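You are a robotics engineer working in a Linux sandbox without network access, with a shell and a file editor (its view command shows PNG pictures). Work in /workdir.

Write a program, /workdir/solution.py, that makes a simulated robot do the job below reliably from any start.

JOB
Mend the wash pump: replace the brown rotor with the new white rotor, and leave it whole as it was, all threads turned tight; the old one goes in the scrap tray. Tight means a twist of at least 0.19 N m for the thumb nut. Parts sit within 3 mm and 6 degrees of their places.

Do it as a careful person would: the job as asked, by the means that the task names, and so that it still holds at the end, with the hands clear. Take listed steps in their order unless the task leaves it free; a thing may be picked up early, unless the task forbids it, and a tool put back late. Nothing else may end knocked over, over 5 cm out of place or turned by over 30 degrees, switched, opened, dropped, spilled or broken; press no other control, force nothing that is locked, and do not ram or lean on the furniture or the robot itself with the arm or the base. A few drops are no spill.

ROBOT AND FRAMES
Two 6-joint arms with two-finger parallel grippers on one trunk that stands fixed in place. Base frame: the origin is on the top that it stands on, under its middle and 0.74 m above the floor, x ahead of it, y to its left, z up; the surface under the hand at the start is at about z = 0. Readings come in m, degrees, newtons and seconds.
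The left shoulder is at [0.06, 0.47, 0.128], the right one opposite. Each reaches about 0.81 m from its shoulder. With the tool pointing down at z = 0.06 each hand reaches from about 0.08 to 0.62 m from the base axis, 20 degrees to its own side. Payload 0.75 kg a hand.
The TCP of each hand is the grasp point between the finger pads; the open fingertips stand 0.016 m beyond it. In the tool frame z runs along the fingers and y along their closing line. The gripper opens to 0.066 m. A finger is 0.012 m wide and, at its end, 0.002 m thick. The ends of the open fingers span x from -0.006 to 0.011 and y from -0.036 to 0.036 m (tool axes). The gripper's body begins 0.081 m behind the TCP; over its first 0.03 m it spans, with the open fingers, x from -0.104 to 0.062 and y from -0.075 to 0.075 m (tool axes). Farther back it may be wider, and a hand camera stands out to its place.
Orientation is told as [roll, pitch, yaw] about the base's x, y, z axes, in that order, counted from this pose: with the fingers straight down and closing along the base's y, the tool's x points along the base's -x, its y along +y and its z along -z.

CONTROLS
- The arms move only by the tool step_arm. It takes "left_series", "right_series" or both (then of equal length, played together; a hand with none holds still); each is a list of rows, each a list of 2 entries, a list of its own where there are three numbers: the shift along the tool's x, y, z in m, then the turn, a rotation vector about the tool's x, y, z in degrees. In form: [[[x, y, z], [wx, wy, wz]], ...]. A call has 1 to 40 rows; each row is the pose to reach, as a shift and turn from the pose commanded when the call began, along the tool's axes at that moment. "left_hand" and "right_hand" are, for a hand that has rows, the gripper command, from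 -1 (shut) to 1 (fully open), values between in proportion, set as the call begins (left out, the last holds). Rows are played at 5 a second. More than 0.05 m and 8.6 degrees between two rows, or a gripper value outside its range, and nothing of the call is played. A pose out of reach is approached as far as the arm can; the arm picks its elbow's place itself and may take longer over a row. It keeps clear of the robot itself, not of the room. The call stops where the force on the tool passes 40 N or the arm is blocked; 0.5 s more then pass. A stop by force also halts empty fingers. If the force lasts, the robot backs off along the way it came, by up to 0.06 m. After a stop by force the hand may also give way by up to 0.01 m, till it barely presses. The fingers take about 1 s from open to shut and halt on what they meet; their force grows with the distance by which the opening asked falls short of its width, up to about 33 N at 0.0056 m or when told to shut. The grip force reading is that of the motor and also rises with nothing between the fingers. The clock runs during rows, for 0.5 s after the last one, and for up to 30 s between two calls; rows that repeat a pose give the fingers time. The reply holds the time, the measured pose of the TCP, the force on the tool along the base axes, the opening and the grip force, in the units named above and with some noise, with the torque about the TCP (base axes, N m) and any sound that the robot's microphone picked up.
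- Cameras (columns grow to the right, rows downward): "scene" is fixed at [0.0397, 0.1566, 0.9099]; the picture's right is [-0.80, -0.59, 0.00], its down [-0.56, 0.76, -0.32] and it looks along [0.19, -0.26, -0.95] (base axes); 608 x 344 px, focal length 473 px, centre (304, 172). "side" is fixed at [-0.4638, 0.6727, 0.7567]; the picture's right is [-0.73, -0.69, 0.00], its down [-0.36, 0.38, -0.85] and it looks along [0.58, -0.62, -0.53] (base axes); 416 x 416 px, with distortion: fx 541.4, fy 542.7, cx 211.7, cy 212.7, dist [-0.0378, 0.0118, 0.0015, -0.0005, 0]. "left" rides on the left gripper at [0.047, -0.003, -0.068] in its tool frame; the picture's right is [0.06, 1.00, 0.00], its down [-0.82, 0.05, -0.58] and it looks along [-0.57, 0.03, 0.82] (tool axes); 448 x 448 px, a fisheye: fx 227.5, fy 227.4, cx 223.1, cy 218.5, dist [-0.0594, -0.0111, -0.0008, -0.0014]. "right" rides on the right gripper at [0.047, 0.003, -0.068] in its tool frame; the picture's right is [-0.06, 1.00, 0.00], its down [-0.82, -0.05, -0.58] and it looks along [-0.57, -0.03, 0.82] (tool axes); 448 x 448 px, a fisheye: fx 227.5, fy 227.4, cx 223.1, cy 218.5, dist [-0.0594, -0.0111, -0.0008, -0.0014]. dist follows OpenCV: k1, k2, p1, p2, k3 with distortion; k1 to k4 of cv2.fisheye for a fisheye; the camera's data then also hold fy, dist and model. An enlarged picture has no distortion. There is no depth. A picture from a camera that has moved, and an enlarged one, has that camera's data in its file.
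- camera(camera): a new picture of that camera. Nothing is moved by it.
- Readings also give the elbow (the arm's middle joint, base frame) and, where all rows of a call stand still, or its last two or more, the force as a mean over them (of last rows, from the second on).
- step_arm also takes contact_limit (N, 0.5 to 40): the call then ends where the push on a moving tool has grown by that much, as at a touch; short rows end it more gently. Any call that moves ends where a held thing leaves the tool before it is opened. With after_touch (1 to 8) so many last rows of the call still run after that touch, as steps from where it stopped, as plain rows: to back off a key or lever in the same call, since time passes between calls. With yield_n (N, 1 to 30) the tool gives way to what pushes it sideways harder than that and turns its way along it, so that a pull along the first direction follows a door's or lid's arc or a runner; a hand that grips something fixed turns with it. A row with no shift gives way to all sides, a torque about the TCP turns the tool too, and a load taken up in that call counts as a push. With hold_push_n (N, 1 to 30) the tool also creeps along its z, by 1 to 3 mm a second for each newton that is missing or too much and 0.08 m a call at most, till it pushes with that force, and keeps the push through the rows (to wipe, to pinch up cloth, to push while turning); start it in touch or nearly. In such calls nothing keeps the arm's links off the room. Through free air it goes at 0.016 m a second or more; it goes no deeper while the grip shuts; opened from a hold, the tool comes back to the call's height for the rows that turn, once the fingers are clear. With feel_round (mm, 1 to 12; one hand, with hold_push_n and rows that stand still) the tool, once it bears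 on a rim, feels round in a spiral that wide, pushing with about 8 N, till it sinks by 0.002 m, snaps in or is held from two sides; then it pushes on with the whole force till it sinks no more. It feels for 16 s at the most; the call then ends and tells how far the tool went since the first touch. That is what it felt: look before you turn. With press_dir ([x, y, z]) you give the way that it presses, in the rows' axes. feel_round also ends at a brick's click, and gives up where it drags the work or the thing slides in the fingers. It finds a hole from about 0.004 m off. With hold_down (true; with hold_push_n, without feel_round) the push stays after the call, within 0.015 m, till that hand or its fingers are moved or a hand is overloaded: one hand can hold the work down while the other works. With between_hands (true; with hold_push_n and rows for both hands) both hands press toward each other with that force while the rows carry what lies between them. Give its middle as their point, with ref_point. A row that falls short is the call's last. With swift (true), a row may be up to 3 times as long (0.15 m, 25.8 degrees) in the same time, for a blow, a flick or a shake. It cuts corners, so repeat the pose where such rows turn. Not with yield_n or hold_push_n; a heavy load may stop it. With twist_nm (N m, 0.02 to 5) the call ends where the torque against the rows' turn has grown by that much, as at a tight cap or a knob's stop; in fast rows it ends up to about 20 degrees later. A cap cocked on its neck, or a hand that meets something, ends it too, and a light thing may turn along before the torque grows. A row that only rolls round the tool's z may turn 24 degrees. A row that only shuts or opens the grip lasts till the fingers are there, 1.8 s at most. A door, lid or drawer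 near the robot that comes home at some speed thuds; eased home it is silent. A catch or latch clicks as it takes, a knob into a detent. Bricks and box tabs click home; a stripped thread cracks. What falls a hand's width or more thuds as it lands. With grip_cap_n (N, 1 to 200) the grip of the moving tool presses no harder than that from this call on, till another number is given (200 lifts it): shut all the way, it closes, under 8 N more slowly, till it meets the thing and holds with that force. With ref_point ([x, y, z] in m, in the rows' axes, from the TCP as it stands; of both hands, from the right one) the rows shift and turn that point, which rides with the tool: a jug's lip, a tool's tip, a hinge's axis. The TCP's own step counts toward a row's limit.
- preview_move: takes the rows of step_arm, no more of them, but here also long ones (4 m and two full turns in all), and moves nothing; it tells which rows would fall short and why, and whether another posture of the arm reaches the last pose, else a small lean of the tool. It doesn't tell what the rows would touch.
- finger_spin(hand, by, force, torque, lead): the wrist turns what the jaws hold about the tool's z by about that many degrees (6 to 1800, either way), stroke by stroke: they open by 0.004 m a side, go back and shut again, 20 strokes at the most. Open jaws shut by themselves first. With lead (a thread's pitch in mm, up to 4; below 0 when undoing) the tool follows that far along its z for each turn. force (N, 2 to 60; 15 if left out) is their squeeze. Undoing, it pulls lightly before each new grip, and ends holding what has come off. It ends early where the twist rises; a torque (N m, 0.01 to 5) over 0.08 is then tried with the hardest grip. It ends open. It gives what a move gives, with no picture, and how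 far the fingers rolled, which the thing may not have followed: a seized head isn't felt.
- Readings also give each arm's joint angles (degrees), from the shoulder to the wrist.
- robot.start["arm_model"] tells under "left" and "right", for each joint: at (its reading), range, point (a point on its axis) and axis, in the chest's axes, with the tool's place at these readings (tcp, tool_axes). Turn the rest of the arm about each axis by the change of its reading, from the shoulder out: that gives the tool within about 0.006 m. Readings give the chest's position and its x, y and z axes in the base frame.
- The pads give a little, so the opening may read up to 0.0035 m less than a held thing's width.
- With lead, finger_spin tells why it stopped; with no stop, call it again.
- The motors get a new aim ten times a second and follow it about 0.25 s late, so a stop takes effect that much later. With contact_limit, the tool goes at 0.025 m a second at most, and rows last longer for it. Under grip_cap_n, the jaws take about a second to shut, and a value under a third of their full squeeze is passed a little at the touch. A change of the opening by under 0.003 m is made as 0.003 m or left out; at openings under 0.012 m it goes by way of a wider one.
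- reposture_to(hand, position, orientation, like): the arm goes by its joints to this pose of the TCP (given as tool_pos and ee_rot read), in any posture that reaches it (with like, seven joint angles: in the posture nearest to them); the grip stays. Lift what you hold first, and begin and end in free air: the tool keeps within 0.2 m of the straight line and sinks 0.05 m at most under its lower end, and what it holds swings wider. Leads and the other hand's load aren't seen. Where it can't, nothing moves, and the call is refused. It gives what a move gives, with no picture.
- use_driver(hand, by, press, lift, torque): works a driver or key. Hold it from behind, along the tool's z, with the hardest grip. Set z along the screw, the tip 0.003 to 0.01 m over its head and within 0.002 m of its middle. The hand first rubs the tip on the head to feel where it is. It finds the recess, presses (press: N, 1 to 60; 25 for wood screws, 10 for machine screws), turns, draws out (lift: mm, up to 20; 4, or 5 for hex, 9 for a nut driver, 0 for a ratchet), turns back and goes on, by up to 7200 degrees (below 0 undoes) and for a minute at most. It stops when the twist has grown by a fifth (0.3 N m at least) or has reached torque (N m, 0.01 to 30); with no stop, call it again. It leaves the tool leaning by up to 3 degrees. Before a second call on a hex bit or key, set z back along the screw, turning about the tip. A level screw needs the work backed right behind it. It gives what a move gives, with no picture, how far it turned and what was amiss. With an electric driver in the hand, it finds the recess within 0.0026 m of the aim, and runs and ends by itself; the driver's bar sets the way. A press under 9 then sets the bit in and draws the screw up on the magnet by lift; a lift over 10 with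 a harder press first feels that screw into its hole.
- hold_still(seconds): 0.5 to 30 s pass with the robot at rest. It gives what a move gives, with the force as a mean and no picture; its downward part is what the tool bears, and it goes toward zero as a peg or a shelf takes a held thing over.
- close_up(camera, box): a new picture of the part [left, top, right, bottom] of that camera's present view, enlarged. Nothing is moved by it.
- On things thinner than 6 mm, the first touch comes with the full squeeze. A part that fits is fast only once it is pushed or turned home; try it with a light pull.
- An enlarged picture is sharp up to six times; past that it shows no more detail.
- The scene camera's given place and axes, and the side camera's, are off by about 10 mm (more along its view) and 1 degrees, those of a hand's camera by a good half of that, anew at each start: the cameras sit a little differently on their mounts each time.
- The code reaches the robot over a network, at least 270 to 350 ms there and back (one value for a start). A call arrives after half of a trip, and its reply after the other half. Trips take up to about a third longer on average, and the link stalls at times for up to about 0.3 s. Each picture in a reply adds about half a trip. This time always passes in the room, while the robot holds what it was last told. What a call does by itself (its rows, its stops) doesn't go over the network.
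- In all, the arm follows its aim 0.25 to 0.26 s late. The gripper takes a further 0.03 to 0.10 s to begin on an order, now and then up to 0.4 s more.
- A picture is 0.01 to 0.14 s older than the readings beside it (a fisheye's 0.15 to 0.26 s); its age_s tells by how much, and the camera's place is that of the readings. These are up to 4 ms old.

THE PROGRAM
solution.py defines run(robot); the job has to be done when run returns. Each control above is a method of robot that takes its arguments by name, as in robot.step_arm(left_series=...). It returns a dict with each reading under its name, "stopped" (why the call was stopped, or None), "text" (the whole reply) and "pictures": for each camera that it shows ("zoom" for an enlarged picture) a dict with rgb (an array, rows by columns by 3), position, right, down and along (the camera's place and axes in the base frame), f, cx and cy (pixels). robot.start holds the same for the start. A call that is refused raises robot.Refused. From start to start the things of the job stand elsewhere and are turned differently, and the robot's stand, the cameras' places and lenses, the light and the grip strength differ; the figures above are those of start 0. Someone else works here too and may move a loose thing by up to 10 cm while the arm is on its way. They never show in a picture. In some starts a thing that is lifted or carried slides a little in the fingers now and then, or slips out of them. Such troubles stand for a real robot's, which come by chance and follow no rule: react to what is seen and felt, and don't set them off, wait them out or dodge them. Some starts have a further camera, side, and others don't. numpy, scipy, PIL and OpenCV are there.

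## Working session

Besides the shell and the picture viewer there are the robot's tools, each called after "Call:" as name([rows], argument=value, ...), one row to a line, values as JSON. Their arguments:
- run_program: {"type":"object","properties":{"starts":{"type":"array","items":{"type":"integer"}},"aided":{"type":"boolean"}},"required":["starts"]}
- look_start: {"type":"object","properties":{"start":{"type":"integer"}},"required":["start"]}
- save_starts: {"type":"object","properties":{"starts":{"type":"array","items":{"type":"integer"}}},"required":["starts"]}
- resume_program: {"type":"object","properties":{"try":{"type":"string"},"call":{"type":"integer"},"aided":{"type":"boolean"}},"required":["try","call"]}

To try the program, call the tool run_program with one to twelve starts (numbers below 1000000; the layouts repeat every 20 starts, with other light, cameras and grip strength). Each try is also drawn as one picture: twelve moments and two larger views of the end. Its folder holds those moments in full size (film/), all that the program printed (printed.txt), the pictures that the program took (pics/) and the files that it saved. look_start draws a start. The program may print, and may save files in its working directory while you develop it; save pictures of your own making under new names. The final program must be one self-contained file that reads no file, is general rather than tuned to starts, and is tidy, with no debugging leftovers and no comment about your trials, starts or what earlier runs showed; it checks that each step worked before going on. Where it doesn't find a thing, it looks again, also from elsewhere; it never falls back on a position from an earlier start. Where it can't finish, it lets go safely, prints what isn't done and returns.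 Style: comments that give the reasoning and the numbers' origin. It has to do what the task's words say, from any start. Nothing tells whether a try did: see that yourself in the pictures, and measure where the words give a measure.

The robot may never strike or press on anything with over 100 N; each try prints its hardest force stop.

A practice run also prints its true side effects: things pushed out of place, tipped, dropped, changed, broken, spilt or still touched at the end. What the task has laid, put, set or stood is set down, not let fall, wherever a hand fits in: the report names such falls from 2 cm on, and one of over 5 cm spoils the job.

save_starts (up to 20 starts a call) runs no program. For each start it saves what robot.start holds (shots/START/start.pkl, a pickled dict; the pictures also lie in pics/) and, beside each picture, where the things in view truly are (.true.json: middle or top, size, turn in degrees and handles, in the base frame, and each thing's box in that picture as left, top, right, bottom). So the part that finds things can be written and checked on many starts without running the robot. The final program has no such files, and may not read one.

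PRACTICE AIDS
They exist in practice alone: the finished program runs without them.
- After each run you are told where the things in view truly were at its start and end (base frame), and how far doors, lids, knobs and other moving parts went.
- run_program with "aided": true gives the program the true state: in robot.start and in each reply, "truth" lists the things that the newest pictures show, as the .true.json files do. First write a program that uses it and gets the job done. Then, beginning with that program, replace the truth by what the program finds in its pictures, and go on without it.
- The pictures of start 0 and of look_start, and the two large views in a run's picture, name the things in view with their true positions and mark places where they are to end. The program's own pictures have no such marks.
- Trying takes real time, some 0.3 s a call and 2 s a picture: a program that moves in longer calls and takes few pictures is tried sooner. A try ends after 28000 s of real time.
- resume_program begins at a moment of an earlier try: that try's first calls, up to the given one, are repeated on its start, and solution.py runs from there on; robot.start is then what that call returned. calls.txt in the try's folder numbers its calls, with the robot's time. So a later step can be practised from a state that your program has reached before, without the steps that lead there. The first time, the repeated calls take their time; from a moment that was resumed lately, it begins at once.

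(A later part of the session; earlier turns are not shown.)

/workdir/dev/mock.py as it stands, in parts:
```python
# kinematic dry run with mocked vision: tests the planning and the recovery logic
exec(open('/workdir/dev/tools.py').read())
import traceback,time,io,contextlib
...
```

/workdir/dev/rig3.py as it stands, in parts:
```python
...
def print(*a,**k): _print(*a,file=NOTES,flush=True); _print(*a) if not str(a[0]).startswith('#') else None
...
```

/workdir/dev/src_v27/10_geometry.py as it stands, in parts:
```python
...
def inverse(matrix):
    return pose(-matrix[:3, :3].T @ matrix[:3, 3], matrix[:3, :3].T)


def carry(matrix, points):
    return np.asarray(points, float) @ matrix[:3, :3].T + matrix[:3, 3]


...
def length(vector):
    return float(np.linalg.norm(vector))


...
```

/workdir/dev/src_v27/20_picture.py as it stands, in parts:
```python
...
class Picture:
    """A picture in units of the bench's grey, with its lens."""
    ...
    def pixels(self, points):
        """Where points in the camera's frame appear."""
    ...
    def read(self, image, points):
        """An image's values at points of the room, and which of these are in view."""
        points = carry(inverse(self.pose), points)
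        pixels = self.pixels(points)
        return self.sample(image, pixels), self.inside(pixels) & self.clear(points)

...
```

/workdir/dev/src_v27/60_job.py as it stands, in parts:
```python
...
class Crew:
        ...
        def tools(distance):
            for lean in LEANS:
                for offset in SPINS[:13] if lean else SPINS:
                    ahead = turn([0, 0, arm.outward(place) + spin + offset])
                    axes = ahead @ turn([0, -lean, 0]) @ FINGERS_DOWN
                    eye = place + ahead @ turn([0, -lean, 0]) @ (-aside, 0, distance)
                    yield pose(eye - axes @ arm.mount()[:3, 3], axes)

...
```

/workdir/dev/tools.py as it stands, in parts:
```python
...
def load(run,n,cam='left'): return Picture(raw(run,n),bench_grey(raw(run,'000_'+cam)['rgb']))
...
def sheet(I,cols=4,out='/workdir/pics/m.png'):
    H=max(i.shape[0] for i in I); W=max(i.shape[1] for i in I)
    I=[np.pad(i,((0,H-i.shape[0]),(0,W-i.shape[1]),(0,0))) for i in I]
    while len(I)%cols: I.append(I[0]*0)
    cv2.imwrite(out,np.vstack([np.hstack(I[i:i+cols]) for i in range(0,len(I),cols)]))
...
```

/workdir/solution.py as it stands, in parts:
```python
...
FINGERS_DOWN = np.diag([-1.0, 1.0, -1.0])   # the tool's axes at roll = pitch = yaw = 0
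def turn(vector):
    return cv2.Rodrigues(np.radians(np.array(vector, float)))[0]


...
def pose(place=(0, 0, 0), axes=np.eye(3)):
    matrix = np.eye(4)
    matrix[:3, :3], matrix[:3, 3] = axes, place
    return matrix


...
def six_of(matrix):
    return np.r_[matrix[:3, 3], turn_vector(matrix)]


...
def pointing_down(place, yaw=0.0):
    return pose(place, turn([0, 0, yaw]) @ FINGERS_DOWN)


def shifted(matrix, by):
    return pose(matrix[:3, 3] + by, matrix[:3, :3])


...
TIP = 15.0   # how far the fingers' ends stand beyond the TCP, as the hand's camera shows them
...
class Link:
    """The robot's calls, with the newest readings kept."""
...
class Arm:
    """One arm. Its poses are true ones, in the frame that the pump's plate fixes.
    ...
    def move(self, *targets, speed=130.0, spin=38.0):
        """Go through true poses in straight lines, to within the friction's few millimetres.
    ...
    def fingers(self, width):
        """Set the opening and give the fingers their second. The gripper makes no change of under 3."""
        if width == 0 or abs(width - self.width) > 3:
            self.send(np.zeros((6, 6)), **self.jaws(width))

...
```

View /workdir/pics/m.png

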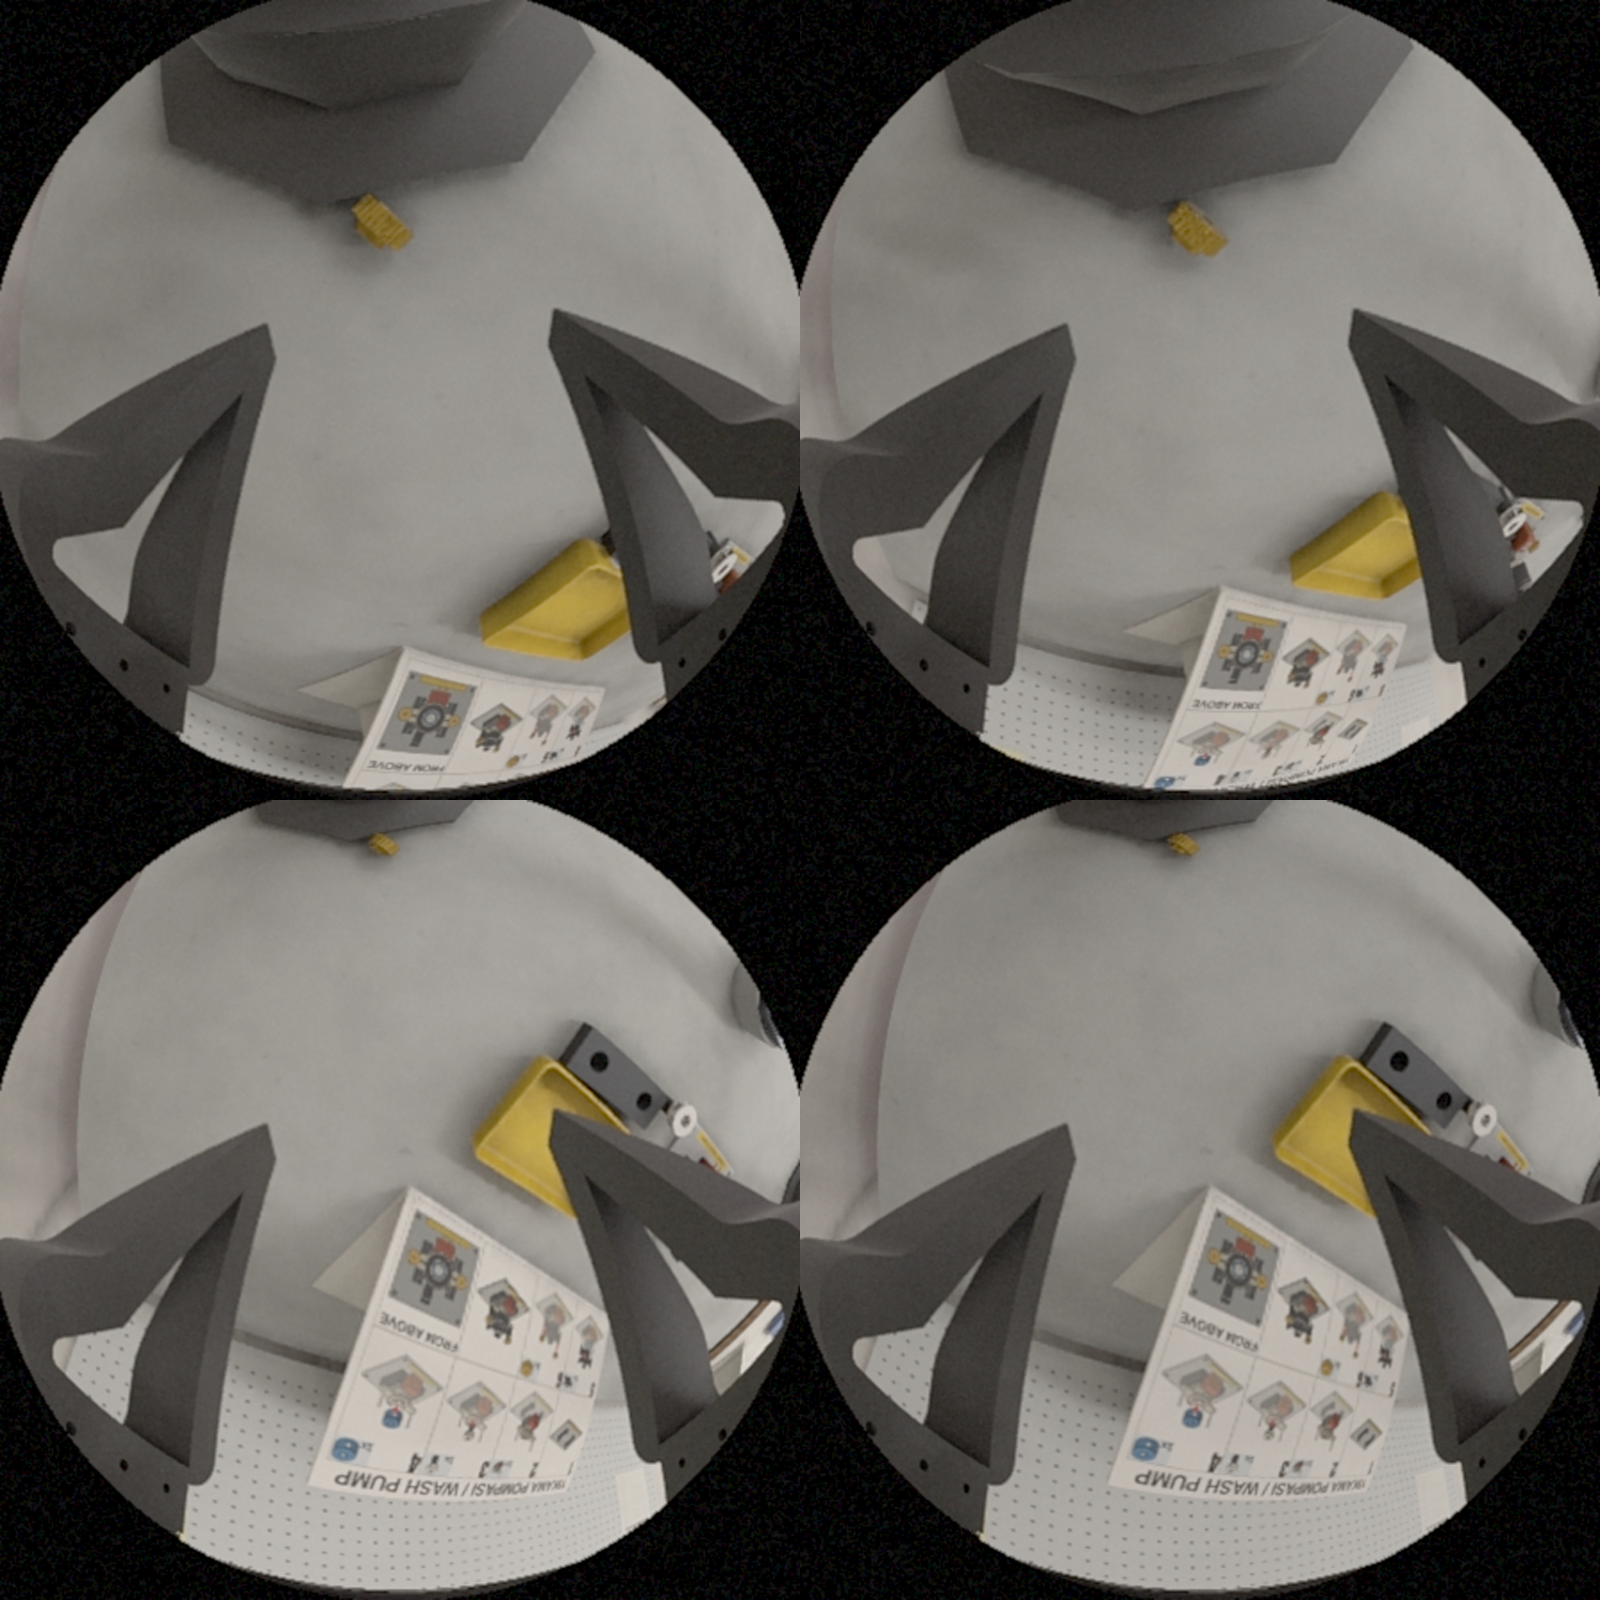

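```bash
cd /workdir; sed -n 1,140p src/20_picture.py; cat dev/tools.py; cat dev/rig3.py; sed -n 150,200p dev/mock.py
```

```text
# ---------------------------------------------------------------------------
# Pictures, and fitting a known outline to their edges.
# ---------------------------------------------------------------------------

TIP = 15.0   # how far the fingers' ends stand beyond the TCP, as the hand's camera shows them

# Each edge is sought in the mix of red, green and blue that shows it best.
LIGHT, YELLOW, RED, BLUE = range(4)
MIXES = np.array([[1 / 3, 1 / 3, 1 / 3], [0.5, 0.5, -1], [1, -1, 0], [-1, 0, 1]], np.float32)


def bench_grey(rgb):
    """The colour of the grey bench, which fills much of any wide picture."""
    pixels = rgb[::3, ::3].reshape(-1, 3).astype(float)
    top = pixels.max(1)
    grey = pixels[(top > 60) & (top - pixels.min(1) < 0.2 * top)]
    return np.median(grey, axis=0) if len(grey) > 50 else np.full(3, 120.0)


class Picture:
    """A picture in units of the bench's grey, with its lens."""

    def __init__(self, data, grey):
        self.rgb = (data["rgb"] / grey).astype(np.float32)
        self.mixes = self.rgb @ MIXES.T
        self.size = np.array(self.rgb.shape[1::-1])
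        self.told = pose(1000 * np.asarray(data["position"]),
                         turn(turn_vector(np.stack([data[k] for k in ("right", "down", "along")], 1))))
        self.focal = np.array([data["f"], data.get("fy", data["f"])])
        self.centre = np.array([data["cx"], data["cy"]]) - 0.5   # pixel centres lie at halves
        self.fisheye = data["dist"] if data.get("model") == "fisheye" else None
        self.pose = self.told   # where the camera truly was, as far as that is known
        self.hand = None        # for a hand's camera: its pose in the tool's frame, and the opening

    def bend(self, angle):
        k = self.fisheye
        return angle * (1 + k[0] * angle ** 2 + k[1] * angle ** 4 + k[2] * angle ** 6 + k[3] * angle ** 8)

    def pixels(self, points):
        """Where points in the camera's frame appear."""
        points = np.asarray(points, float)
        if self.fisheye is None:
            flat = points[..., :2] / np.maximum(points[..., 2:], 1e-3)
        else:
            out = np.linalg.norm(points[..., :2], axis=-1, keepdims=True) + 1e-9
            angle = np.arctan2(out, points[..., 2:])
            flat = points[..., :2] / out * np.where(angle < 1.3, self.bend(angle), 9.0)   # far out it would fold back
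        return flat * self.focal + self.centre

    def rays(self, pixels):
        """The directions, in the camera's frame, that pixels look along."""
        flat = (np.asarray(pixels, float) - self.centre) / self.focal
        if self.fisheye is None:
            return unit(np.concatenate([flat, np.ones_like(flat[..., :1])], -1))
        angles = np.linspace(0, 1.3, 200)
        angle = np.interp(np.linalg.norm(flat, axis=-1, keepdims=True), self.bend(angles), angles)
        return np.concatenate([unit(flat) * np.sin(angle), np.cos(angle)], -1)

    def inside(self, pixels, border=2):
        within = ((pixels >= border) & (pixels <= self.size - 1 - border)).all(-1)
        if self.fisheye is not None:   # its picture is round, and the rim's edge is no edge of a thing
            within &= np.linalg.norm(pixels - self.centre, axis=-1) < self.size[0] / 2 - border
        return within

    def sample(self, image, pixels):
        grid = pixels.reshape(len(pixels), -1, 2).astype(np.float32)
        values = cv2.remap(image, grid[..., 0], grid[..., 1], cv2.INTER_LINEAR, borderMode=cv2.BORDER_REPLICATE)
        return values.reshape(pixels.shape[:-1] + image.shape[2:])

    def read(self, image, points):
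        """An image's values at points of the room, and which of these are in view."""
        points = carry(inverse(self.pose), points)
        pixels = self.pixels(points)
        return self.sample(image, pixels), self.inside(pixels) & self.clear(points)

    def clear(self, rays):
        """Which rays pass well over the fingertips or between them."""
        if self.hand is None:
            return np.ones(rays.shape[:-1], bool)
        mount, width = self.hand
        rays = rays @ mount[:3, :3].T
        x, y, _ = np.moveaxis(mount[:3, 3] + rays * (TIP - mount[2, 3]) / np.maximum(rays[..., 2:], 1e-3), -1, 0)
        return (rays[..., 2] > 0) & ((x > 12) | (np.abs(y) < width / 2 - 5))

    def tint(self, name):
        """1 where the picture has a colour, else 0. Hues are taken relative to brightness."""
        light, _, red, blue = np.moveaxis(cv2.GaussianBlur(self.mixes, (0, 0), 0.6), -1, 0)
        warm, red = -blue / (light + 0.03), red / (light + 0.03)
        if name == "white":
            return self.bright(light, np.abs(warm) < 0.3)
        return {"yellow": (warm > 0.7) & (red < 0.6 * warm),    # brass, the label and the tray: warm 1.2
                "red": (red > 0.45) & (red > 0.6 * warm),       # the motor's coil: red 0.8
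                "tan": (warm > 0.3) & (warm < 0.9) & (red < 0.6 * warm),
                "blue": warm < -0.35,
                "black": (light < 0.45) & (np.abs(warm) < 0.4),
                "grey": (light > 0.5) & (light < 1.3) & (np.abs(warm) < 0.2) & (np.abs(red) < 0.12)
                }[name].astype(np.float32)

    def bright(self, light, hueless):
        """The new rotor's white is 1.5 times the bench around it, which is unevenly lit.

        Dark things do not count as bench. The gaps between the impeller's vanes are filled.
        """
        window = 2 * int(np.clip(55 * self.focal[0] / self.pose[2, 3], 10, 127)) + 1   # some 110 mm of the bench
        lit = np.float32(light > 0.5)
        mean = cv2.blur(light * lit, (window, window)) / (cv2.blur(lit, (window, window)) + 1e-3)
        bench = cv2.medianBlur(np.clip(100 * np.where(lit, light, mean), 0, 255).astype(np.uint8), window) / 100
        gaps = cv2.getStructuringElement(cv2.MORPH_ELLIPSE, (window // 8 | 1,) * 2)
        return cv2.morphologyEx(np.float32(hueless & (light > np.maximum(1.1, 1.22 * bench))), cv2.MORPH_CLOSE, gaps)


# An outline is an array with a row for each edge point: its place, the edge's
# direction, the direction to the side where the mix is higher, the mix, the
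# least step that counts as an edge, and 1 if either side may be the higher.

def edge_rows(points, along, higher, mix, step, either=False):
    rows = np.zeros((len(points), 12))
    rows[:, :3], rows[:, 3:6], rows[:, 6:9], rows[:, 9:] = points, along, higher, (mix, step, either)
    return rows


def line(start, end, higher, mix=LIGHT, step=0.1, either=False, spacing=2.0):
    start, end = np.array(start, float), np.array(end, float)
    count = max(2, int(length(end - start) / spacing))
    points = start + np.outer((np.arange(count) + 0.5) / count, end - start)
    return edge_rows(points, unit(end - start), higher, mix, step, either)


def circle(centre, radius, inner, mix=LIGHT, step=0.1, count=60, toward=None, span=90):
    """A level circle. inner is +1 where its inside is higher, -1 where lower, 0 if not known.

    With toward, only the arc within span degrees of that direction is given.
    """
    angles = np.arange(count) * 2 * np.pi / count
    out = np.stack([np.cos(angles), np.sin(angles), 0 * angles], 1)
    if toward is not None:
        out = out[out[:, :2] @ unit(toward[:2]) >= np.cos(np.radians(span))]
    return edge_rows(centre + radius * out, np.cross(UP, out), -out * (inner or 1), mix, step, inner == 0)

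import json,glob,os,sys,pickle
for f in sorted(glob.glob('/workdir/src/*.py')): exec(compile(open(f).read(),f,'exec'))
np.set_printoptions(precision=2,suppress=True,linewidth=200)
def rundir(run): return glob.glob(f'/workdir/runs/{int(run):03d}_*')[0] if not str(run).startswith('/') else run
def raw(run,n):
    f=glob.glob(f'{rundir(run)}/pics/{n}*.png')[0][:-4]
    d=json.load(open(f+'.json')); d={k:(np.array(v) if isinstance(v,list) else v) for k,v in d.items()}
    d['rgb']=cv2.imread(f+'.png')[:,:,::-1].copy(); return d
def load(run,n,cam='left'): return Picture(raw(run,n),bench_grey(raw(run,'000_'+cam)['rgb']))
def draw(pic,fits=(),k=1,tag='',outl=()):
    im=np.clip(np.sqrt(np.maximum(pic.rgb,0))*170,0,255).astype(np.uint8)[:,:,::-1]; im=cv2.resize(im,None,fx=k,fy=k,interpolation=cv2.INTER_CUBIC)
    def dot(u,c): 
        if np.abs(u).max()<1e4: cv2.circle(im,tuple(np.rint(((u+0.5)*k-0.5)*16).astype(int)),14,c,-1,cv2.LINE_AA,4)
    for f in fits:
        if not hasattr(f,'rows'): continue
        for u,m in zip(pic.pixels(carry(f.view,f.rows[:,:3])),f.matched): dot(u,(0,255,0) if m else (0,0,255))
    for v,P in outl:
        for u in pic.pixels(carry(v,np.array(P)[:,:3])): dot(u,(255,255,0))
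    cv2.putText(im,str(tag),(3,14),0,0.5,(0,255,255),1); return im
def sheet(I,cols=4,out='/workdir/pics/m.png'):
    H=max(i.shape[0] for i in I); W=max(i.shape[1] for i in I)
    I=[np.pad(i,((0,H-i.shape[0]),(0,W-i.shape[1]),(0,0))) for i in I]
    while len(I)%cols: I.append(I[0]*0)
    cv2.imwrite(out,np.vstack([np.hstack(I[i:i+cols]) for i in range(0,len(I),cols)]))
def six(T): return np.r_[T[:3,3],turn_vector(T)]
def getlog(run): return pickle.load(open(rundir(run)+'/log.pkl','rb'))
def logpic(LOG,n,cam='left'):
    r=LOG[n][2]['pictures']; d=r.get('zoom') or r.get(cam) or list(r.values())[0]
    return Picture(d,bench_grey(LOG[0][2]['pictures'][cam]['rgb']))
def notepic(LOG,n):
    note=LOG[n][2]['note']; p=logpic(LOG,n,note['side']); p.camera=note['camera']; p.note=note; p.n=n; return p
def rect(p,c,z,half=36,k=11):
    g=np.arange(-half*k,half*k)/k; X,Y=np.meshgrid(g,g)
    P=np.stack([c[0]-Y,c[1]-X,0*X+z],-1); u=p.pixels(carry(inverse(p.camera),P.reshape(-1,3))).reshape(X.shape+(2,))
    im=np.clip(np.sqrt(np.maximum(p.sample(p.rgb,u),0))*170,0,255).astype(np.uint8)[:,:,::-1].copy()
    for r in range(5,half+1,5):
        for a in range(0,360,90):
            cv2.ellipse(im,(half*k,half*k),(r*k,r*k),0,a-4,a+4,(0,255,0),1)
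    cv2.putText(im,f'{p.n} z{z}',(3,14),0,0.5,(0,255,255),1); return im
from scipy.optimize import least_squares
def fitcirc(pics,c,r,z,inner,mix=0,step=0.05,solids=(),side=0,span=90,fixz=False,tag='',fixc=False):
    x=np.array([c[0],c[1],r,z],float); x0=x.copy()
    for spread in (6,4,2.5,1.5):
        obs=[]
        for p in pics:
            eye=p.camera[:3,3]-[x[0],x[1],0]
            rows=circle(np.array([0,0,x[3]]),x[2],inner,mix,step,90,None if not side else side*eye,span)
            rows=rows[~hidden(rows[:,:3],eye,solids)]
            if len(rows)<5: continue
            v=inverse(p.camera)@pose((x[0],x[1],0)); u,nn=in_picture(p,rows,v); ok=p.inside(u,4)
            if ok.sum()<5: continue
            g,f=nearest_edges(p,rows[ok],u[ok],nn[ok],spread)
            obs.append((p,unit(rows[ok][f][:,:3]*[1,1,0]),(u[ok]+g[:,None]*nn[ok])[f],nn[ok][f]))
        def res(y): return np.concatenate([((p.pixels(carry(inverse(p.camera),d*y[2]+[y[0],y[1],y[3]]))-t)*nn).sum(1) for p,d,t,nn in obs]+[[1000*fixz*(y[3]-z)],1000*fixc*(y[:2]-x0[:2])])
        s=least_squares(res,x,loss='cauchy',f_scale=max(0.7,spread/2)); x=s.x
    print(f'{tag:22s} c {x[:2]} r {x[2]:.2f} z {x[3]:.2f}  n {len(s.fun)} med {np.median(np.abs(s.fun)):.2f}'); return x


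# ---- development rig ----
import pickle,time,traceback
np.set_printoptions(precision=2,suppress=True,linewidth=200)
LOG=[]; FITS=[]
_call=Link.call
def _logged(self,name,**k):
    if not LOG: LOG.append(('start',{},self.robot.start))
    t=time.time(); r=_call(self,name,**k); LOG.append((name,k,dict(r,real=time.time()-t)))
    if r.get('stopped'): note('STOP',name,r['stopped'])
    for l in r['text'].split('\n'):
        if 'sound' in l or 'heard' in l: note('SOUND',l)
    return r
Link.call=_logged
import sys
NOTES=open('notes.txt','w')
_print=print
def print(*a,**k): _print(*a,file=NOTES,flush=True); _print(*a) if not str(a[0]).startswith('#') else None
def note(*a): print(f'#{len(LOG)-1}',*[np.round(x,2) if isinstance(x,(float,np.floating)) else x for x in a])
_picture=Arm.picture
def _pic(self,points=None):
    p=_picture(self,points); p.n=len(LOG)-1; LOG[-1][2]['note']=dict(camera=p.pose,mount=self.mount(),width=self.width,side=self.side,grey=self.grey,fits=[]); return p
Arm.picture=_pic
_ne=nearest_edges; LASTE=[None]
def nearest_edges(picture,rows,*a):
    r=_ne(picture,rows,*a); LASTE[0]=(rows,r[1]&(np.abs(r[0])<1.5)); return r
_Fi=Fit.__init__
def _Fi2(self,*a):
    _Fi(self,*a)
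    if self.share>0: self.rows,self.matched=LASTE[0]
Fit.__init__=_Fi2
def _after(name,g):
    f=getattr(Repair,name)
    def h(self,*a,**k):
        r=f(self,*a,**k); g(self,r,*a,**k); return r
    setattr(Repair,name,h)
_after('judge',lambda s,r,arm,pic,part,gs:note('judge',part.name,*[f"| {a.pose[:3,3].round()} t{tilt_of(a.pose):.0f} y{yaw_of(a.pose):.0f} {a.share:.2f} c{a.colour:.2f} {a.worth:.0f}" for a in (r if len(r)<5 else sorted(r,key=lambda f:-f.worth)[:3])]))
_after('stroke',lambda s,r,arm,nut,way,pace,**k:note('stroke',way,pace,bool(r),nut.pose[2,3],carry(inverse(arm.tool),nut.middle),arm.reading('torque')[2]))
_after('tighten',lambda s,r,arm,nut:note('tighten',r,nut.twist,arm.width,carry(inverse(arm.tool),nut.middle)))
_after('seated',lambda s,r,part:note('check',part.name,r,six_of(inverse(s.seat_of(part))@part.pose)))
_after('feel',lambda s,r,arm:note('feel',arm.held.name,r,f'lean {arm.held.lean:.0f}',gap(arm.held.pose,s.seat_of(arm.held))[:3]))
_after('neighbour',lambda s,r,*a:note('neighbour',r.name))
_fit=Crew.fit
def _f(self,arm,picture,thing,guess,*a,**k):
    f=_fit(self,arm,picture,thing,guess,*a,**k)
    if hasattr(f,'rows'): LOG[picture.n][2]['note']['fits'].append(dict(name=thing.name,view=f.view,rows=f.rows,matched=f.matched,share=f.share,pose=f.pose,guess=guess,plate=self.plate.pose,held=arm.held is thing))
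    return f
Crew.fit=_f
def _trace(cls,name):
    f=getattr(cls,name)
    def g(self,*a,**k):
        note(f't={self.link.readings["clock"]:.0f}',name,*[getattr(x,'name',getattr(x,'side','')) for x in a]); return f(self,*a,**k)
    setattr(cls,name,g)
for _n in TRACE: _trace(Repair,_n)
_init=Repair.__init__
def _i(self,robot): _init(self,robot); JOB.append(self)
JOB=[]; Repair.__init__=_i
_persist=Repair.persist
def _p2(self,attempt,troubled=False):
    def a():
        try: return attempt()
        except Trouble: raise
        except Exception: note('EXC',traceback.format_exc()); raise
    return _persist(self,a,troubled)
Repair.persist=_p2
_run=run
def run(robot):
    t=time.time()
    try: _run(robot)
    finally:
        print('real',round(time.time()-t),'cpu',round(time.process_time()))
        b=JOB[0].bench; LOG[0][2]['bench']=dict(bare=b.bare,clutter=b.clutter,heights=b.heights)
        pickle.dump(LOG,open('log.pkl','wb'))

# snapshots
import io,zlib,base64
class _P(pickle.Pickler):
    def persistent_id(s,o):
        if isinstance(o,type) and globals().get(o.__name__) is o and o.__name__!='partial' and o.__module__==Link.__module__: return o.__name__
        if isinstance(o,Link): return 'link'
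        if isinstance(o,np.ndarray) and o.shape==(448,448,3) or isinstance(o,np.ndarray) and o.shape==(448,448,4): return 'none'
def _snap(job):
    b=io.BytesIO(); _P(b).dump(job.__dict__); return base64.b64encode(zlib.compress(b.getvalue())).decode()
def _restore(job,text):
    class U(pickle.Unpickler):
        def persistent_load(s,i): return job.link if i=='link' else None if i=='none' else globals()[i]
    job.__dict__.update(U(io.BytesIO(zlib.decompress(base64.b64decode(text)))).load())
SNAPS=[]; RESUME=None; STOP=None; OFFSET=0
_steps=Repair.steps
def _st(self):
    first=0
    if RESUME:
        first=RESUME[0]; _restore(self,RESUME[1]); now=self.link.readings
        for k,r in SINCE:
            self.link.readings=r; arm=self.left if 'left_series' in k else self.right; row=k[arm.side+'_series'][-1]
            arm.aim=arm.reported() if r['stopped'] else arm.aim@nudge(np.r_[1000*np.array(row[0]),row[1]])
        self.link.readings=now
        if 'experiment' in globals(): return [('experiment',lambda:experiment(self) or True)]
    def wrap(i,name,f):
        def g():
            if not SNAPS or SNAPS[-1][0]!=i: SNAPS.append((i,OFFSET+max(0,len(LOG)-1),_snap(self))); note(f't={self.link.readings["clock"]:.0f} STEP {i}',name)
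            return f()
        return g
    return [(name,wrap(i,name,f)) for i,(name,f) in enumerate(_steps(self))][first:STOP]
Repair.steps=_st
_run2=run
def run(robot):
    if RESUME:
        st=dict(robot.start if 'left_tool_pos' in robot.start else robot.hold_still(seconds=0.5)); st.update(FIRST); 
        class R:
            start=st; Refused=robot.Refused
            def __getattr__(s,n): return getattr(robot,n)
        r=R()
    try: _run2(r if RESUME else robot)
    finally: pickle.dump((SNAPS,{k:LOG[0][2][k] for k in ('pictures','arm_model','chest position')}),open('snaps.pkl','wb'))

def true(name,near=None):
    for _,_,r in LOG[::-1]:
        t=r.get('truth')
        if t:
            T=[x for x in (t['things'] if isinstance(t,dict) else t) if name in x['name'] and 'centre' in x]
            if near is not None: T=[x for x in T if abs(1000*x['centre'][1]-near)<30]
            if T: return f"{np.rint(1000*np.array(T[0]['centre'])).astype(int)} y{T[0]['yaw']:.0f} t{T[0]['tilt']}"
Repair.judge=_judge
import functools
_hp=hand_points; _hpc=functools.lru_cache(None)(_hp); hand_points=lambda w:_hpc(round(w))
WIGGLE=WIGGLE[-8:]*0
Arm.tool_at=lambda s,q,e=None:s.chain.solve(q)[0]
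_af=Chain.angles_for
Chain.angles_for=lambda s,t,q,f=None:_af(s,t,q)
_hid=hidden
def hidden(points,eye,solids,beyond=False):
    out=np.zeros(len(points),bool); ray=points[:,:2]-eye[:2]; n=(ray**2).sum(1)+1e-9
    for so in solids:
        c=np.array([so[0]+so[2],so[1]+so[3]])/2; R=np.hypot(so[2]-so[0],so[3]-so[1])/2+so[4]
        t=np.clip(ray@(c-eye[:2])/n,np.clip((eye[2]-so[6])/(eye[2]-points[:,2]+1e-9),0,1),1); k=(((eye[:2]+t[:,None]*ray-c)**2).sum(1)<R*R)&~out
        if k.any(): out[k]=_hid(points[k],eye,[so])
    return out
def one(a):
    global W
    W=World(*a); t=time.process_time(); out=io.StringIO()
    class O:
        def write(s,x): x.strip() and W.say('>>',x)
    with contextlib.redirect_stdout(O()):
        try: run(W)
        except Exception: W.say(traceback.format_exc())
    ok='mended' in W.log[-2]
    L=W.log if (not ok or V) else [l for l in W.log if 'DROP' in l or '>>' in l and 'slipped' not in l and 'left the tool' not in l and 'N m' not in l and 'mended' not in l]
    return f'== {a} {"ok" if ok else "FAIL"} calls {W.calls} cpu {time.process_time()-t:.0f}\n'+''.join('   '+l+'\n' for l in L)+''.join(f'   !! {k} {v:.1f}\n' for k,v in W.hits.items())
if __name__=='__main__':
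    p=float(sys.argv[1]); seed=int(sys.argv[2]); L=[int(x) for x in sys.argv[3:]] or range(20); V=len(L)<3
    for r in Pool(2).imap(one,[(l,seed*100+l,p) for l in L]): print(r,end='',flush=True)
```

```bash
cd /workdir; cat > dev/t46.py <<'E'
exec(open('/workdir/dev/tools.py').read())
I=[]
for n in range(20):
    s=pickle.load(open(f'/workdir/shots/{n}/start.pkl','rb'))
    for cam in ('side','scene'):
        d=s['pictures'][cam]; p=Picture(d,np.full(3,100.))
        for y in (-470,470):
            u=p.pixels(carry(inverse(p.told),np.array([[60,y,30.]])))[0]; dist=length(p.told[:3,3]-(60,y,30)); h=int(160*p.focal[0]/dist)
            if (u>0.6*h).all() and (u<p.size-0.6*h).all():
                im=np.pad(d['rgb'],((200,200),(200,200),(0,0)))[int(u[1])+200-h:int(u[1])+200+h,int(u[0])+200-h:int(u[0])+200+h,::-1]
                im=cv2.resize((255*(im/255.)**0.5).astype(np.uint8),(400,400),interpolation=cv2.INTER_CUBIC); cv2.putText(im,f'{n} {cam} {y}',(3,14),0,0.5,(0,255,255),1); I.append((cam,im))
print(len(I),sum(c=='side' for c,_ in I))
sheet([i for c,i in I if c=='side'][:8]+[i for c,i in I if c=='scene'][:8],4)
E
python dev/t46.py
```

```text
27 5
```

View /workdir/pics/m.png

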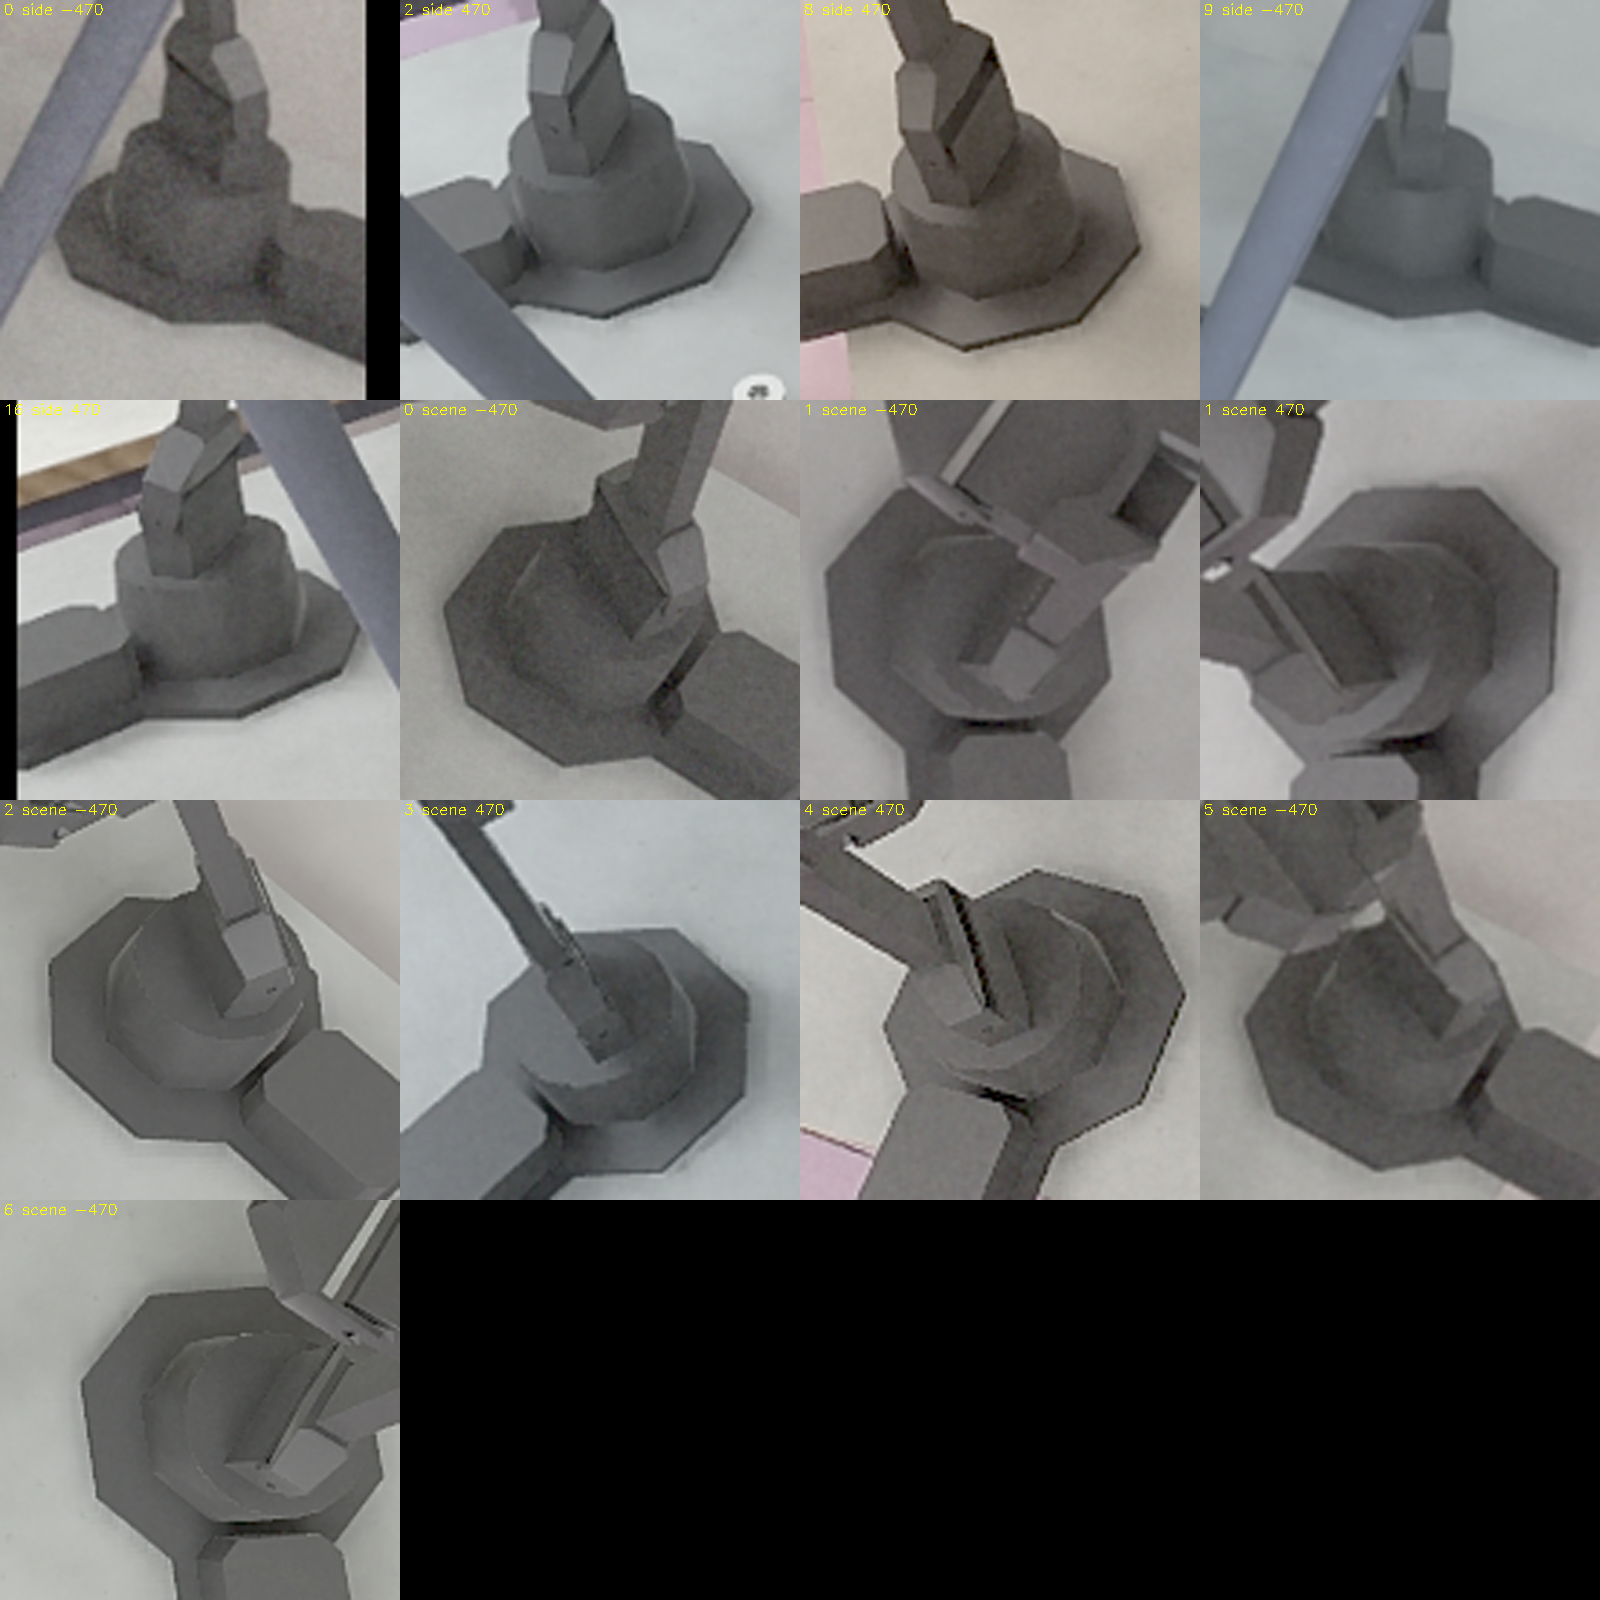

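```bash
cd /workdir; cat > dev/e9.py <<'E'

def run(robot):
    link=Link(robot); arm=Arm(link,'right')
    arm.move(pointing_down((300,-400,200),15))
    seen=set()
    for spin in (0,90,180):
      for lean in (0,10,20,30,40,47):
        out=[]
        for r in (100,110,120,135,150,180):
            b=35
            ahead=turn([0,0,b])
            axes=ahead@turn([0,lean,0])@turn([0,0,spin*0.85 if spin==180 else spin])@FINGERS_DOWN
            tip=np.array([60,-470,0])+ahead@(r,0,8)
            T=pose(tip,axes)@pose((0,0,-TIP))
            via=shifted(T,ahead@(90,0,90))
            rows=[six_of(inverse(arm.aim)@x) for x in (via,T)]
            try: t=robot.preview_move(right_series=[[(w[:3]/1000).tolist(),w[3:].tolist()] for w in rows])['text']
            except robot.Refused as e: t='REF '+str(e)
            print(spin,lean,r,'wrist',round(length(carry(T,(0,0,-200))-arm.shoulder)),t[:330].replace('\n',' '))
E
cat src/*.py dev/e9.py > solution.py
```

```text
(no output)
```

Call:
run_program(starts=[0])

```text
start 0: the program ran to its end; ended at 45 s after 109 calls; force stops 0; side effects: none; picture: runs/028_start0/film.png
truly, at the start (base frame, m): pump motor middle [0.156, 0.03, 0.055], turned -90.0 degrees; white rotor middle [0.29, 0.13, 0.023], turned -134.0 degrees; diffuser ring middle [0.17, 0.03, 0.071], turned -90.0 degrees; pump housing middle [0.186, 0.03, 0.086], turned -90.0 degrees; thumb nut middle [0.17, 0.082, 0.097], turned -90.0 degrees; thumb nut middle [0.17, -0.022, 0.097], turned -90.0 degrees; brown rotor middle [0.17, 0.03, 0.055], turned -90.0 degrees; scrap top [0.274, -0.156, 0.004], turned -77.0 degrees; leaflet middle [0.496, -0.004, 0.133], turned -81.0 degrees; scrap tray middle [0.274, -0.156, 0.015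], turned -77.0 degrees
truly, at the end (base frame, m): pump motor middle [0.156, 0.03, 0.055], turned -90.0 degrees; white rotor middle [0.29, 0.13, 0.023], turned -134.0 degrees; diffuser ring middle [0.17, 0.03, 0.071], turned -90.0 degrees; pump housing middle [0.186, 0.03, 0.086], turned -90.0 degrees; thumb nut middle [0.17, 0.082, 0.097], turned -90.0 degrees; thumb nut middle [0.17, -0.022, 0.097], turned -90.0 degrees; brown rotor middle [0.17, 0.03, 0.055], turned -90.0 degrees; scrap top [0.274, -0.156, 0.004], turned -77.0 degrees; leaflet middle [0.496, -0.004, 0.133], turned -81.0 degrees; scrap tray middle [0.274, -0.156, 0.015], turned -77.0 degrees
rist 236 every row is in reach
180 20 100 wrist 192 right hand would fall short: row 2 (row 2: the arm would meet the robot's body; short by 0.038 m and 0.0 degrees; no clear posture reaches the last pose from here)
180 20 110 wrist 201 right hand would fall short: row 2 (row 2: the arm would meet the robot's body; short by 0.023 m and 0.0 degrees; no clear posture reaches the last pose from here)
180 20 120 wrist 210 right hand would fall short: row 2 (row 2: the arm would meet the robot's body; short by 0.01 m and 0.0 degrees; no clear posture reaches the last pose from here; it does with the tool turned by [-28.0, -3.0, 9.0] degrees about the base axes)
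180 20 135 wrist 224 every row is in reach
180 20 150 wrist 238 every row is in reach
180 20 180 wrist 266 every row is in reach
180 30 100 wrist 218 right hand would fall short: row 2 (row 2: the arm would meet the robot's body; short by 0.034 m and 0.0 degrees; no clear posture reaches the last pose from here)
180 30 110 wrist 227 right hand would fall short: row 2 (row 2: the arm would meet the robot's body; short by 0.017 m and 0.0 degrees; no clear posture reaches the last pose from here)
180 30 120 wrist 237 every row is in reach
180 30 135 wrist 251 every row is in reach
180 30 150 wrist 266 every row is in reach
180 30 180 wrist 295 every row is in reach
180 40 100 wrist 242 right hand would fall short: row 2 (row 2: the arm would meet the robot's body; short by 0.031 m and 0.0 degrees; no clear posture reaches the last pose from here)
180 40 110 wrist 252 right hand would fall short: row 2 (row 2: the arm would meet the robot's body; short by 0.013 m and 0.0 degrees; no clear posture reaches the last pose from here)
180 40 120 wrist 262 every row is in reach
180 40 135 wrist 277 every row is in reach
180 40 150 wrist 292 every row is in reach
180 40 180 wrist 321 every row is in reach
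180 47 100 wrist 259 right hand would fall short: row 2 (row 2: the arm would meet the robot's body; short by 0.03 m and 0.0 degrees; no clear posture reaches the last pose from here)
180 47 110 wrist 269 right hand would fall short: row 2 (row 2: the arm would meet the robot's body; short by 0.01 m and 0.0 degrees; no clear posture reaches the last pose from here; it does with the tool turned by [-11.0, -19.0, 20.0] degrees about the base axes)
180 47 120 wrist 278 every row is in reach
180 47 135 wrist 293 every row is in reach
180 47 150 wrist 308 every row is in reach
180 47 180 wrist 338 every row is in reach
```

```bash
cd /workdir; cat src/*.py > solution.py; sed -e 's/right hand would fall short: row 2 (row 2: //; s/no clear posture reaches the last pose from here//; s/the arm would meet the robot.s body/BODY/; s/every row is in reach/ok/; s/; it does with.*//; s/ m and 0.0 degrees.*//' runs/028_start0/printed.txt | cut -c1-110 | awk '{k=$1" "$2; if(k!=p){printf "\n%s:",k; p=k} $1="";$2=""; $4=""; printf " |%s",$0}'
```

```text
0 0: |  100  138 BODY; short by 0.035 |  110  145 BODY; short by 0.025 |  120  153 BODY; short by 0.016 |  135  165 ok |  150  177 ok |  180  203 ok
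0 10: |  100  165 BODY; short by 0.024 |  110  173 BODY; short by 0.015 |  120  182 ok |  135  195 ok |  150  209 ok |  180  236 ok
0 20: |  100  192 BODY; short by 0.018 |  110  201 ok |  120  210 ok |  135  224 ok |  150  238 ok |  180  266 ok
0 30: |  100  218 BODY; short by 0.015 |  110  227 ok |  120  237 ok |  135  251 ok |  150  266 ok |  180  295 ok
0 40: |  100  242 BODY; short by 0.005 |  110  252 ok |  120  262 ok |  135  277 ok |  150  292 ok |  180  321 ok
0 47: |  100  259 ok |  110  269 ok |  120  278 ok |  135  293 ok |  150  308 ok |  180  338 ok
90 0: |  100  138 BODY; short by 0.082 |  110  145 BODY; short by 0.072 |  120  153 BODY; short by 0.062 |  135  165 BODY; short by 0.046 |  150  177 BODY; short by 0.029 |  180  203 ok
90 10: |  100  165 BODY; short by 0.077 |  110  173 BODY; short by 0.065 |  120  182 BODY; short by 0.053 |  135  195 BODY; short by 0.034 |  150  209 BODY; short by 0.015 |  180  236 ok
90 20: |  100  192 BODY; short by 0.071 |  110  201 BODY; short by 0.058 |  120  210 BODY; short by 0.042 |  135  224 BODY; short by 0.022 |  150  238 ok |  180  266 ok
90 30: |  100  218 BODY; short by 0.064 |  110  227 BODY; short by 0.05 |  120  237 BODY; short by 0.036 |  135  251 BODY; short by 0.015 |  150  266 ok |  180  295 ok
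90 40: |  100  242 BODY; short by 0.059 |  110  252 BODY; short by 0.045 |  120  262 BODY; short by 0.031 |  135  277 BODY; short by 0.009 |  150  292 ok |  180  321 ok
90 47: |  100  259 BODY; short by 0.055 |  110  269 BODY; short by 0.041 |  120  278 BODY; short by 0.027 |  135  293 BODY; short by 0.005 |  150  308 ok |  180  338 ok
180 0: |  100  138 BODY; short by 0.057 |  110  145 BODY; short by 0.046 |  120  153 BODY; short by 0.036 |  135  165 BODY; short by 0.021 |  150  177 BODY; short by 0.005 |  180  203 ok
180 10: |  100  165 BODY; short by 0.048 |  110  173 BODY; short by 0.035 |  120  182 BODY; short by 0.025 |  135  195 BODY; short by 0.006 |  150  209 ok |  180  236 ok
180 20: |  100  192 BODY; short by 0.038 |  110  201 BODY; short by 0.023 |  120  210 BODY; short by 0.01 |  135  224 ok |  150  238 ok |  180  266 ok
180 30: |  100  218 BODY; short by 0.034 |  110  227 BODY; short by 0.017 |  120  237 ok |  135  251 ok |  150  266 ok |  180  295 ok
180 40: |  100  242 BODY; short by 0.031 |  110  252 BODY; short by 0.013 |  120  262 ok |  135  277 ok |  150  292 ok |  180  321 ok
180 47: |  100  259 BODY; short by 0.03 |  110  269 BODY; short by 0.01 |  120  278 ok |  135  293 ok |  150  308 ok |  180  338 ok
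```

```bash
cd /workdir; cat > dev/e9.py <<'E'

import re
def run(robot):
    link=Link(robot); arm=Arm(link,'right')
    arm.move(pointing_down((300,-400,200),15))
    def ok(b,r,z,lean,spin):
        ahead=turn([0,0,b])
        axes=ahead@turn([0,lean,0])@turn([0,0,spin])@FINGERS_DOWN
        T=pose(np.array([60,-470,0])+ahead@(r,0,z),axes)@pose((0,0,-TIP))
        rows=[six_of(inverse(arm.aim)@x) for x in (shifted(T,ahead@(90,0,90)),T)]
        return 'every row is in reach' in robot.preview_move(right_series=[[(w[:3]/1000).tolist(),w[3:].tolist()] for w in rows])['text']
    def limit(b,z,lean,spin):
        lo,hi=70,166
        while hi-lo>1.5:
            m=(lo+hi)/2
            if ok(b,m,z,lean,spin): hi=m
            else: lo=m
        return hi
    for w in (66,25):
        arm.fingers(w); print('width',arm.width)
        for spin in (0,90):
            for lean in (25,45):
                print(w,'spin',spin,'lean',lean,[(z,limit(35,z,lean,spin)) for z in ((6,12,20,40) if w==25 else (12,))])
    print('bearing',[(b,limit(b,6,45,0)) for b in range(0,100,10)])
E
cat src/*.py dev/e9.py > solution.py
```

```text
(no output)
```

Call:
run_program(starts=[0])

```text
start 0: the program ran to its end; ended at 75 s after 182 calls; force stops 0; side effects: none; picture: runs/029_start0/film.png
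truly, at the start (base frame, m): pump motor middle [0.156, 0.03, 0.055], turned -90.0 degrees; white rotor middle [0.29, 0.13, 0.023], turned -134.0 degrees; diffuser ring middle [0.17, 0.03, 0.071], turned -90.0 degrees; pump housing middle [0.186, 0.03, 0.086], turned -90.0 degrees; thumb nut middle [0.17, 0.082, 0.097], turned -90.0 degrees; thumb nut middle [0.17, -0.022, 0.097], turned -90.0 degrees; brown rotor middle [0.17, 0.03, 0.055], turned -90.0 degrees; scrap top [0.274, -0.156, 0.004], turned -77.0 degrees; leaflet middle [0.496, -0.004, 0.133], turned -81.0 degrees; scrap tray middle [0.274, -0.156, 0.015], turned -77.0 degrees
truly, at the end (base frame, m): pump motor middle [0.156, 0.03, 0.055], turned -90.0 degrees; white rotor middle [0.29, 0.13, 0.023], turned -134.0 degrees; diffuser ring middle [0.17, 0.03, 0.071], turned -90.0 degrees; pump housing middle [0.186, 0.03, 0.086], turned -90.0 degrees; thumb nut middle [0.17, 0.082, 0.097], turned -90.0 degrees; thumb nut middle [0.17, -0.022, 0.097], turned -90.0 degrees; brown rotor middle [0.17, 0.03, 0.055], turned -90.0 degrees; scrap top [0.274, -0.156, 0.004], turned -77.0 degrees; leaflet middle [0.496, -0.004, 0.133], turned -81.0 degrees; scrap tray middle [0.274, -0.156, 0.015], turned -77.0 degrees
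width 66.10000000000001
66 spin 0 lean 25 [(12, 107.5)]
66 spin 0 lean 45 [(12, 101.5)]
66 spin 90 lean 25 [(12, 143.5)]
66 spin 90 lean 45 [(12, 137.5)]
width 25.2
25 spin 0 lean 25 [(6, 112.0), (12, 115.0), (20, 116.5), (40, 121.0)]
25 spin 0 lean 45 [(6, 104.5), (12, 109.0), (20, 115.0), (40, 121.0)]
25 spin 90 lean 25 [(6, 125.5), (12, 125.5), (20, 125.5), (40, 127.0)]
25 spin 90 lean 45 [(6, 118.0), (12, 119.5), (20, 124.0), (40, 124.0)]
bearing [(0, 100.0), (10, 103.0), (20, 106.0), (30, 106.0), (40, 106.0), (50, 104.5), (60, 100.0), (70, 97.0), (80, 95.5), (90, 100.0)]
```

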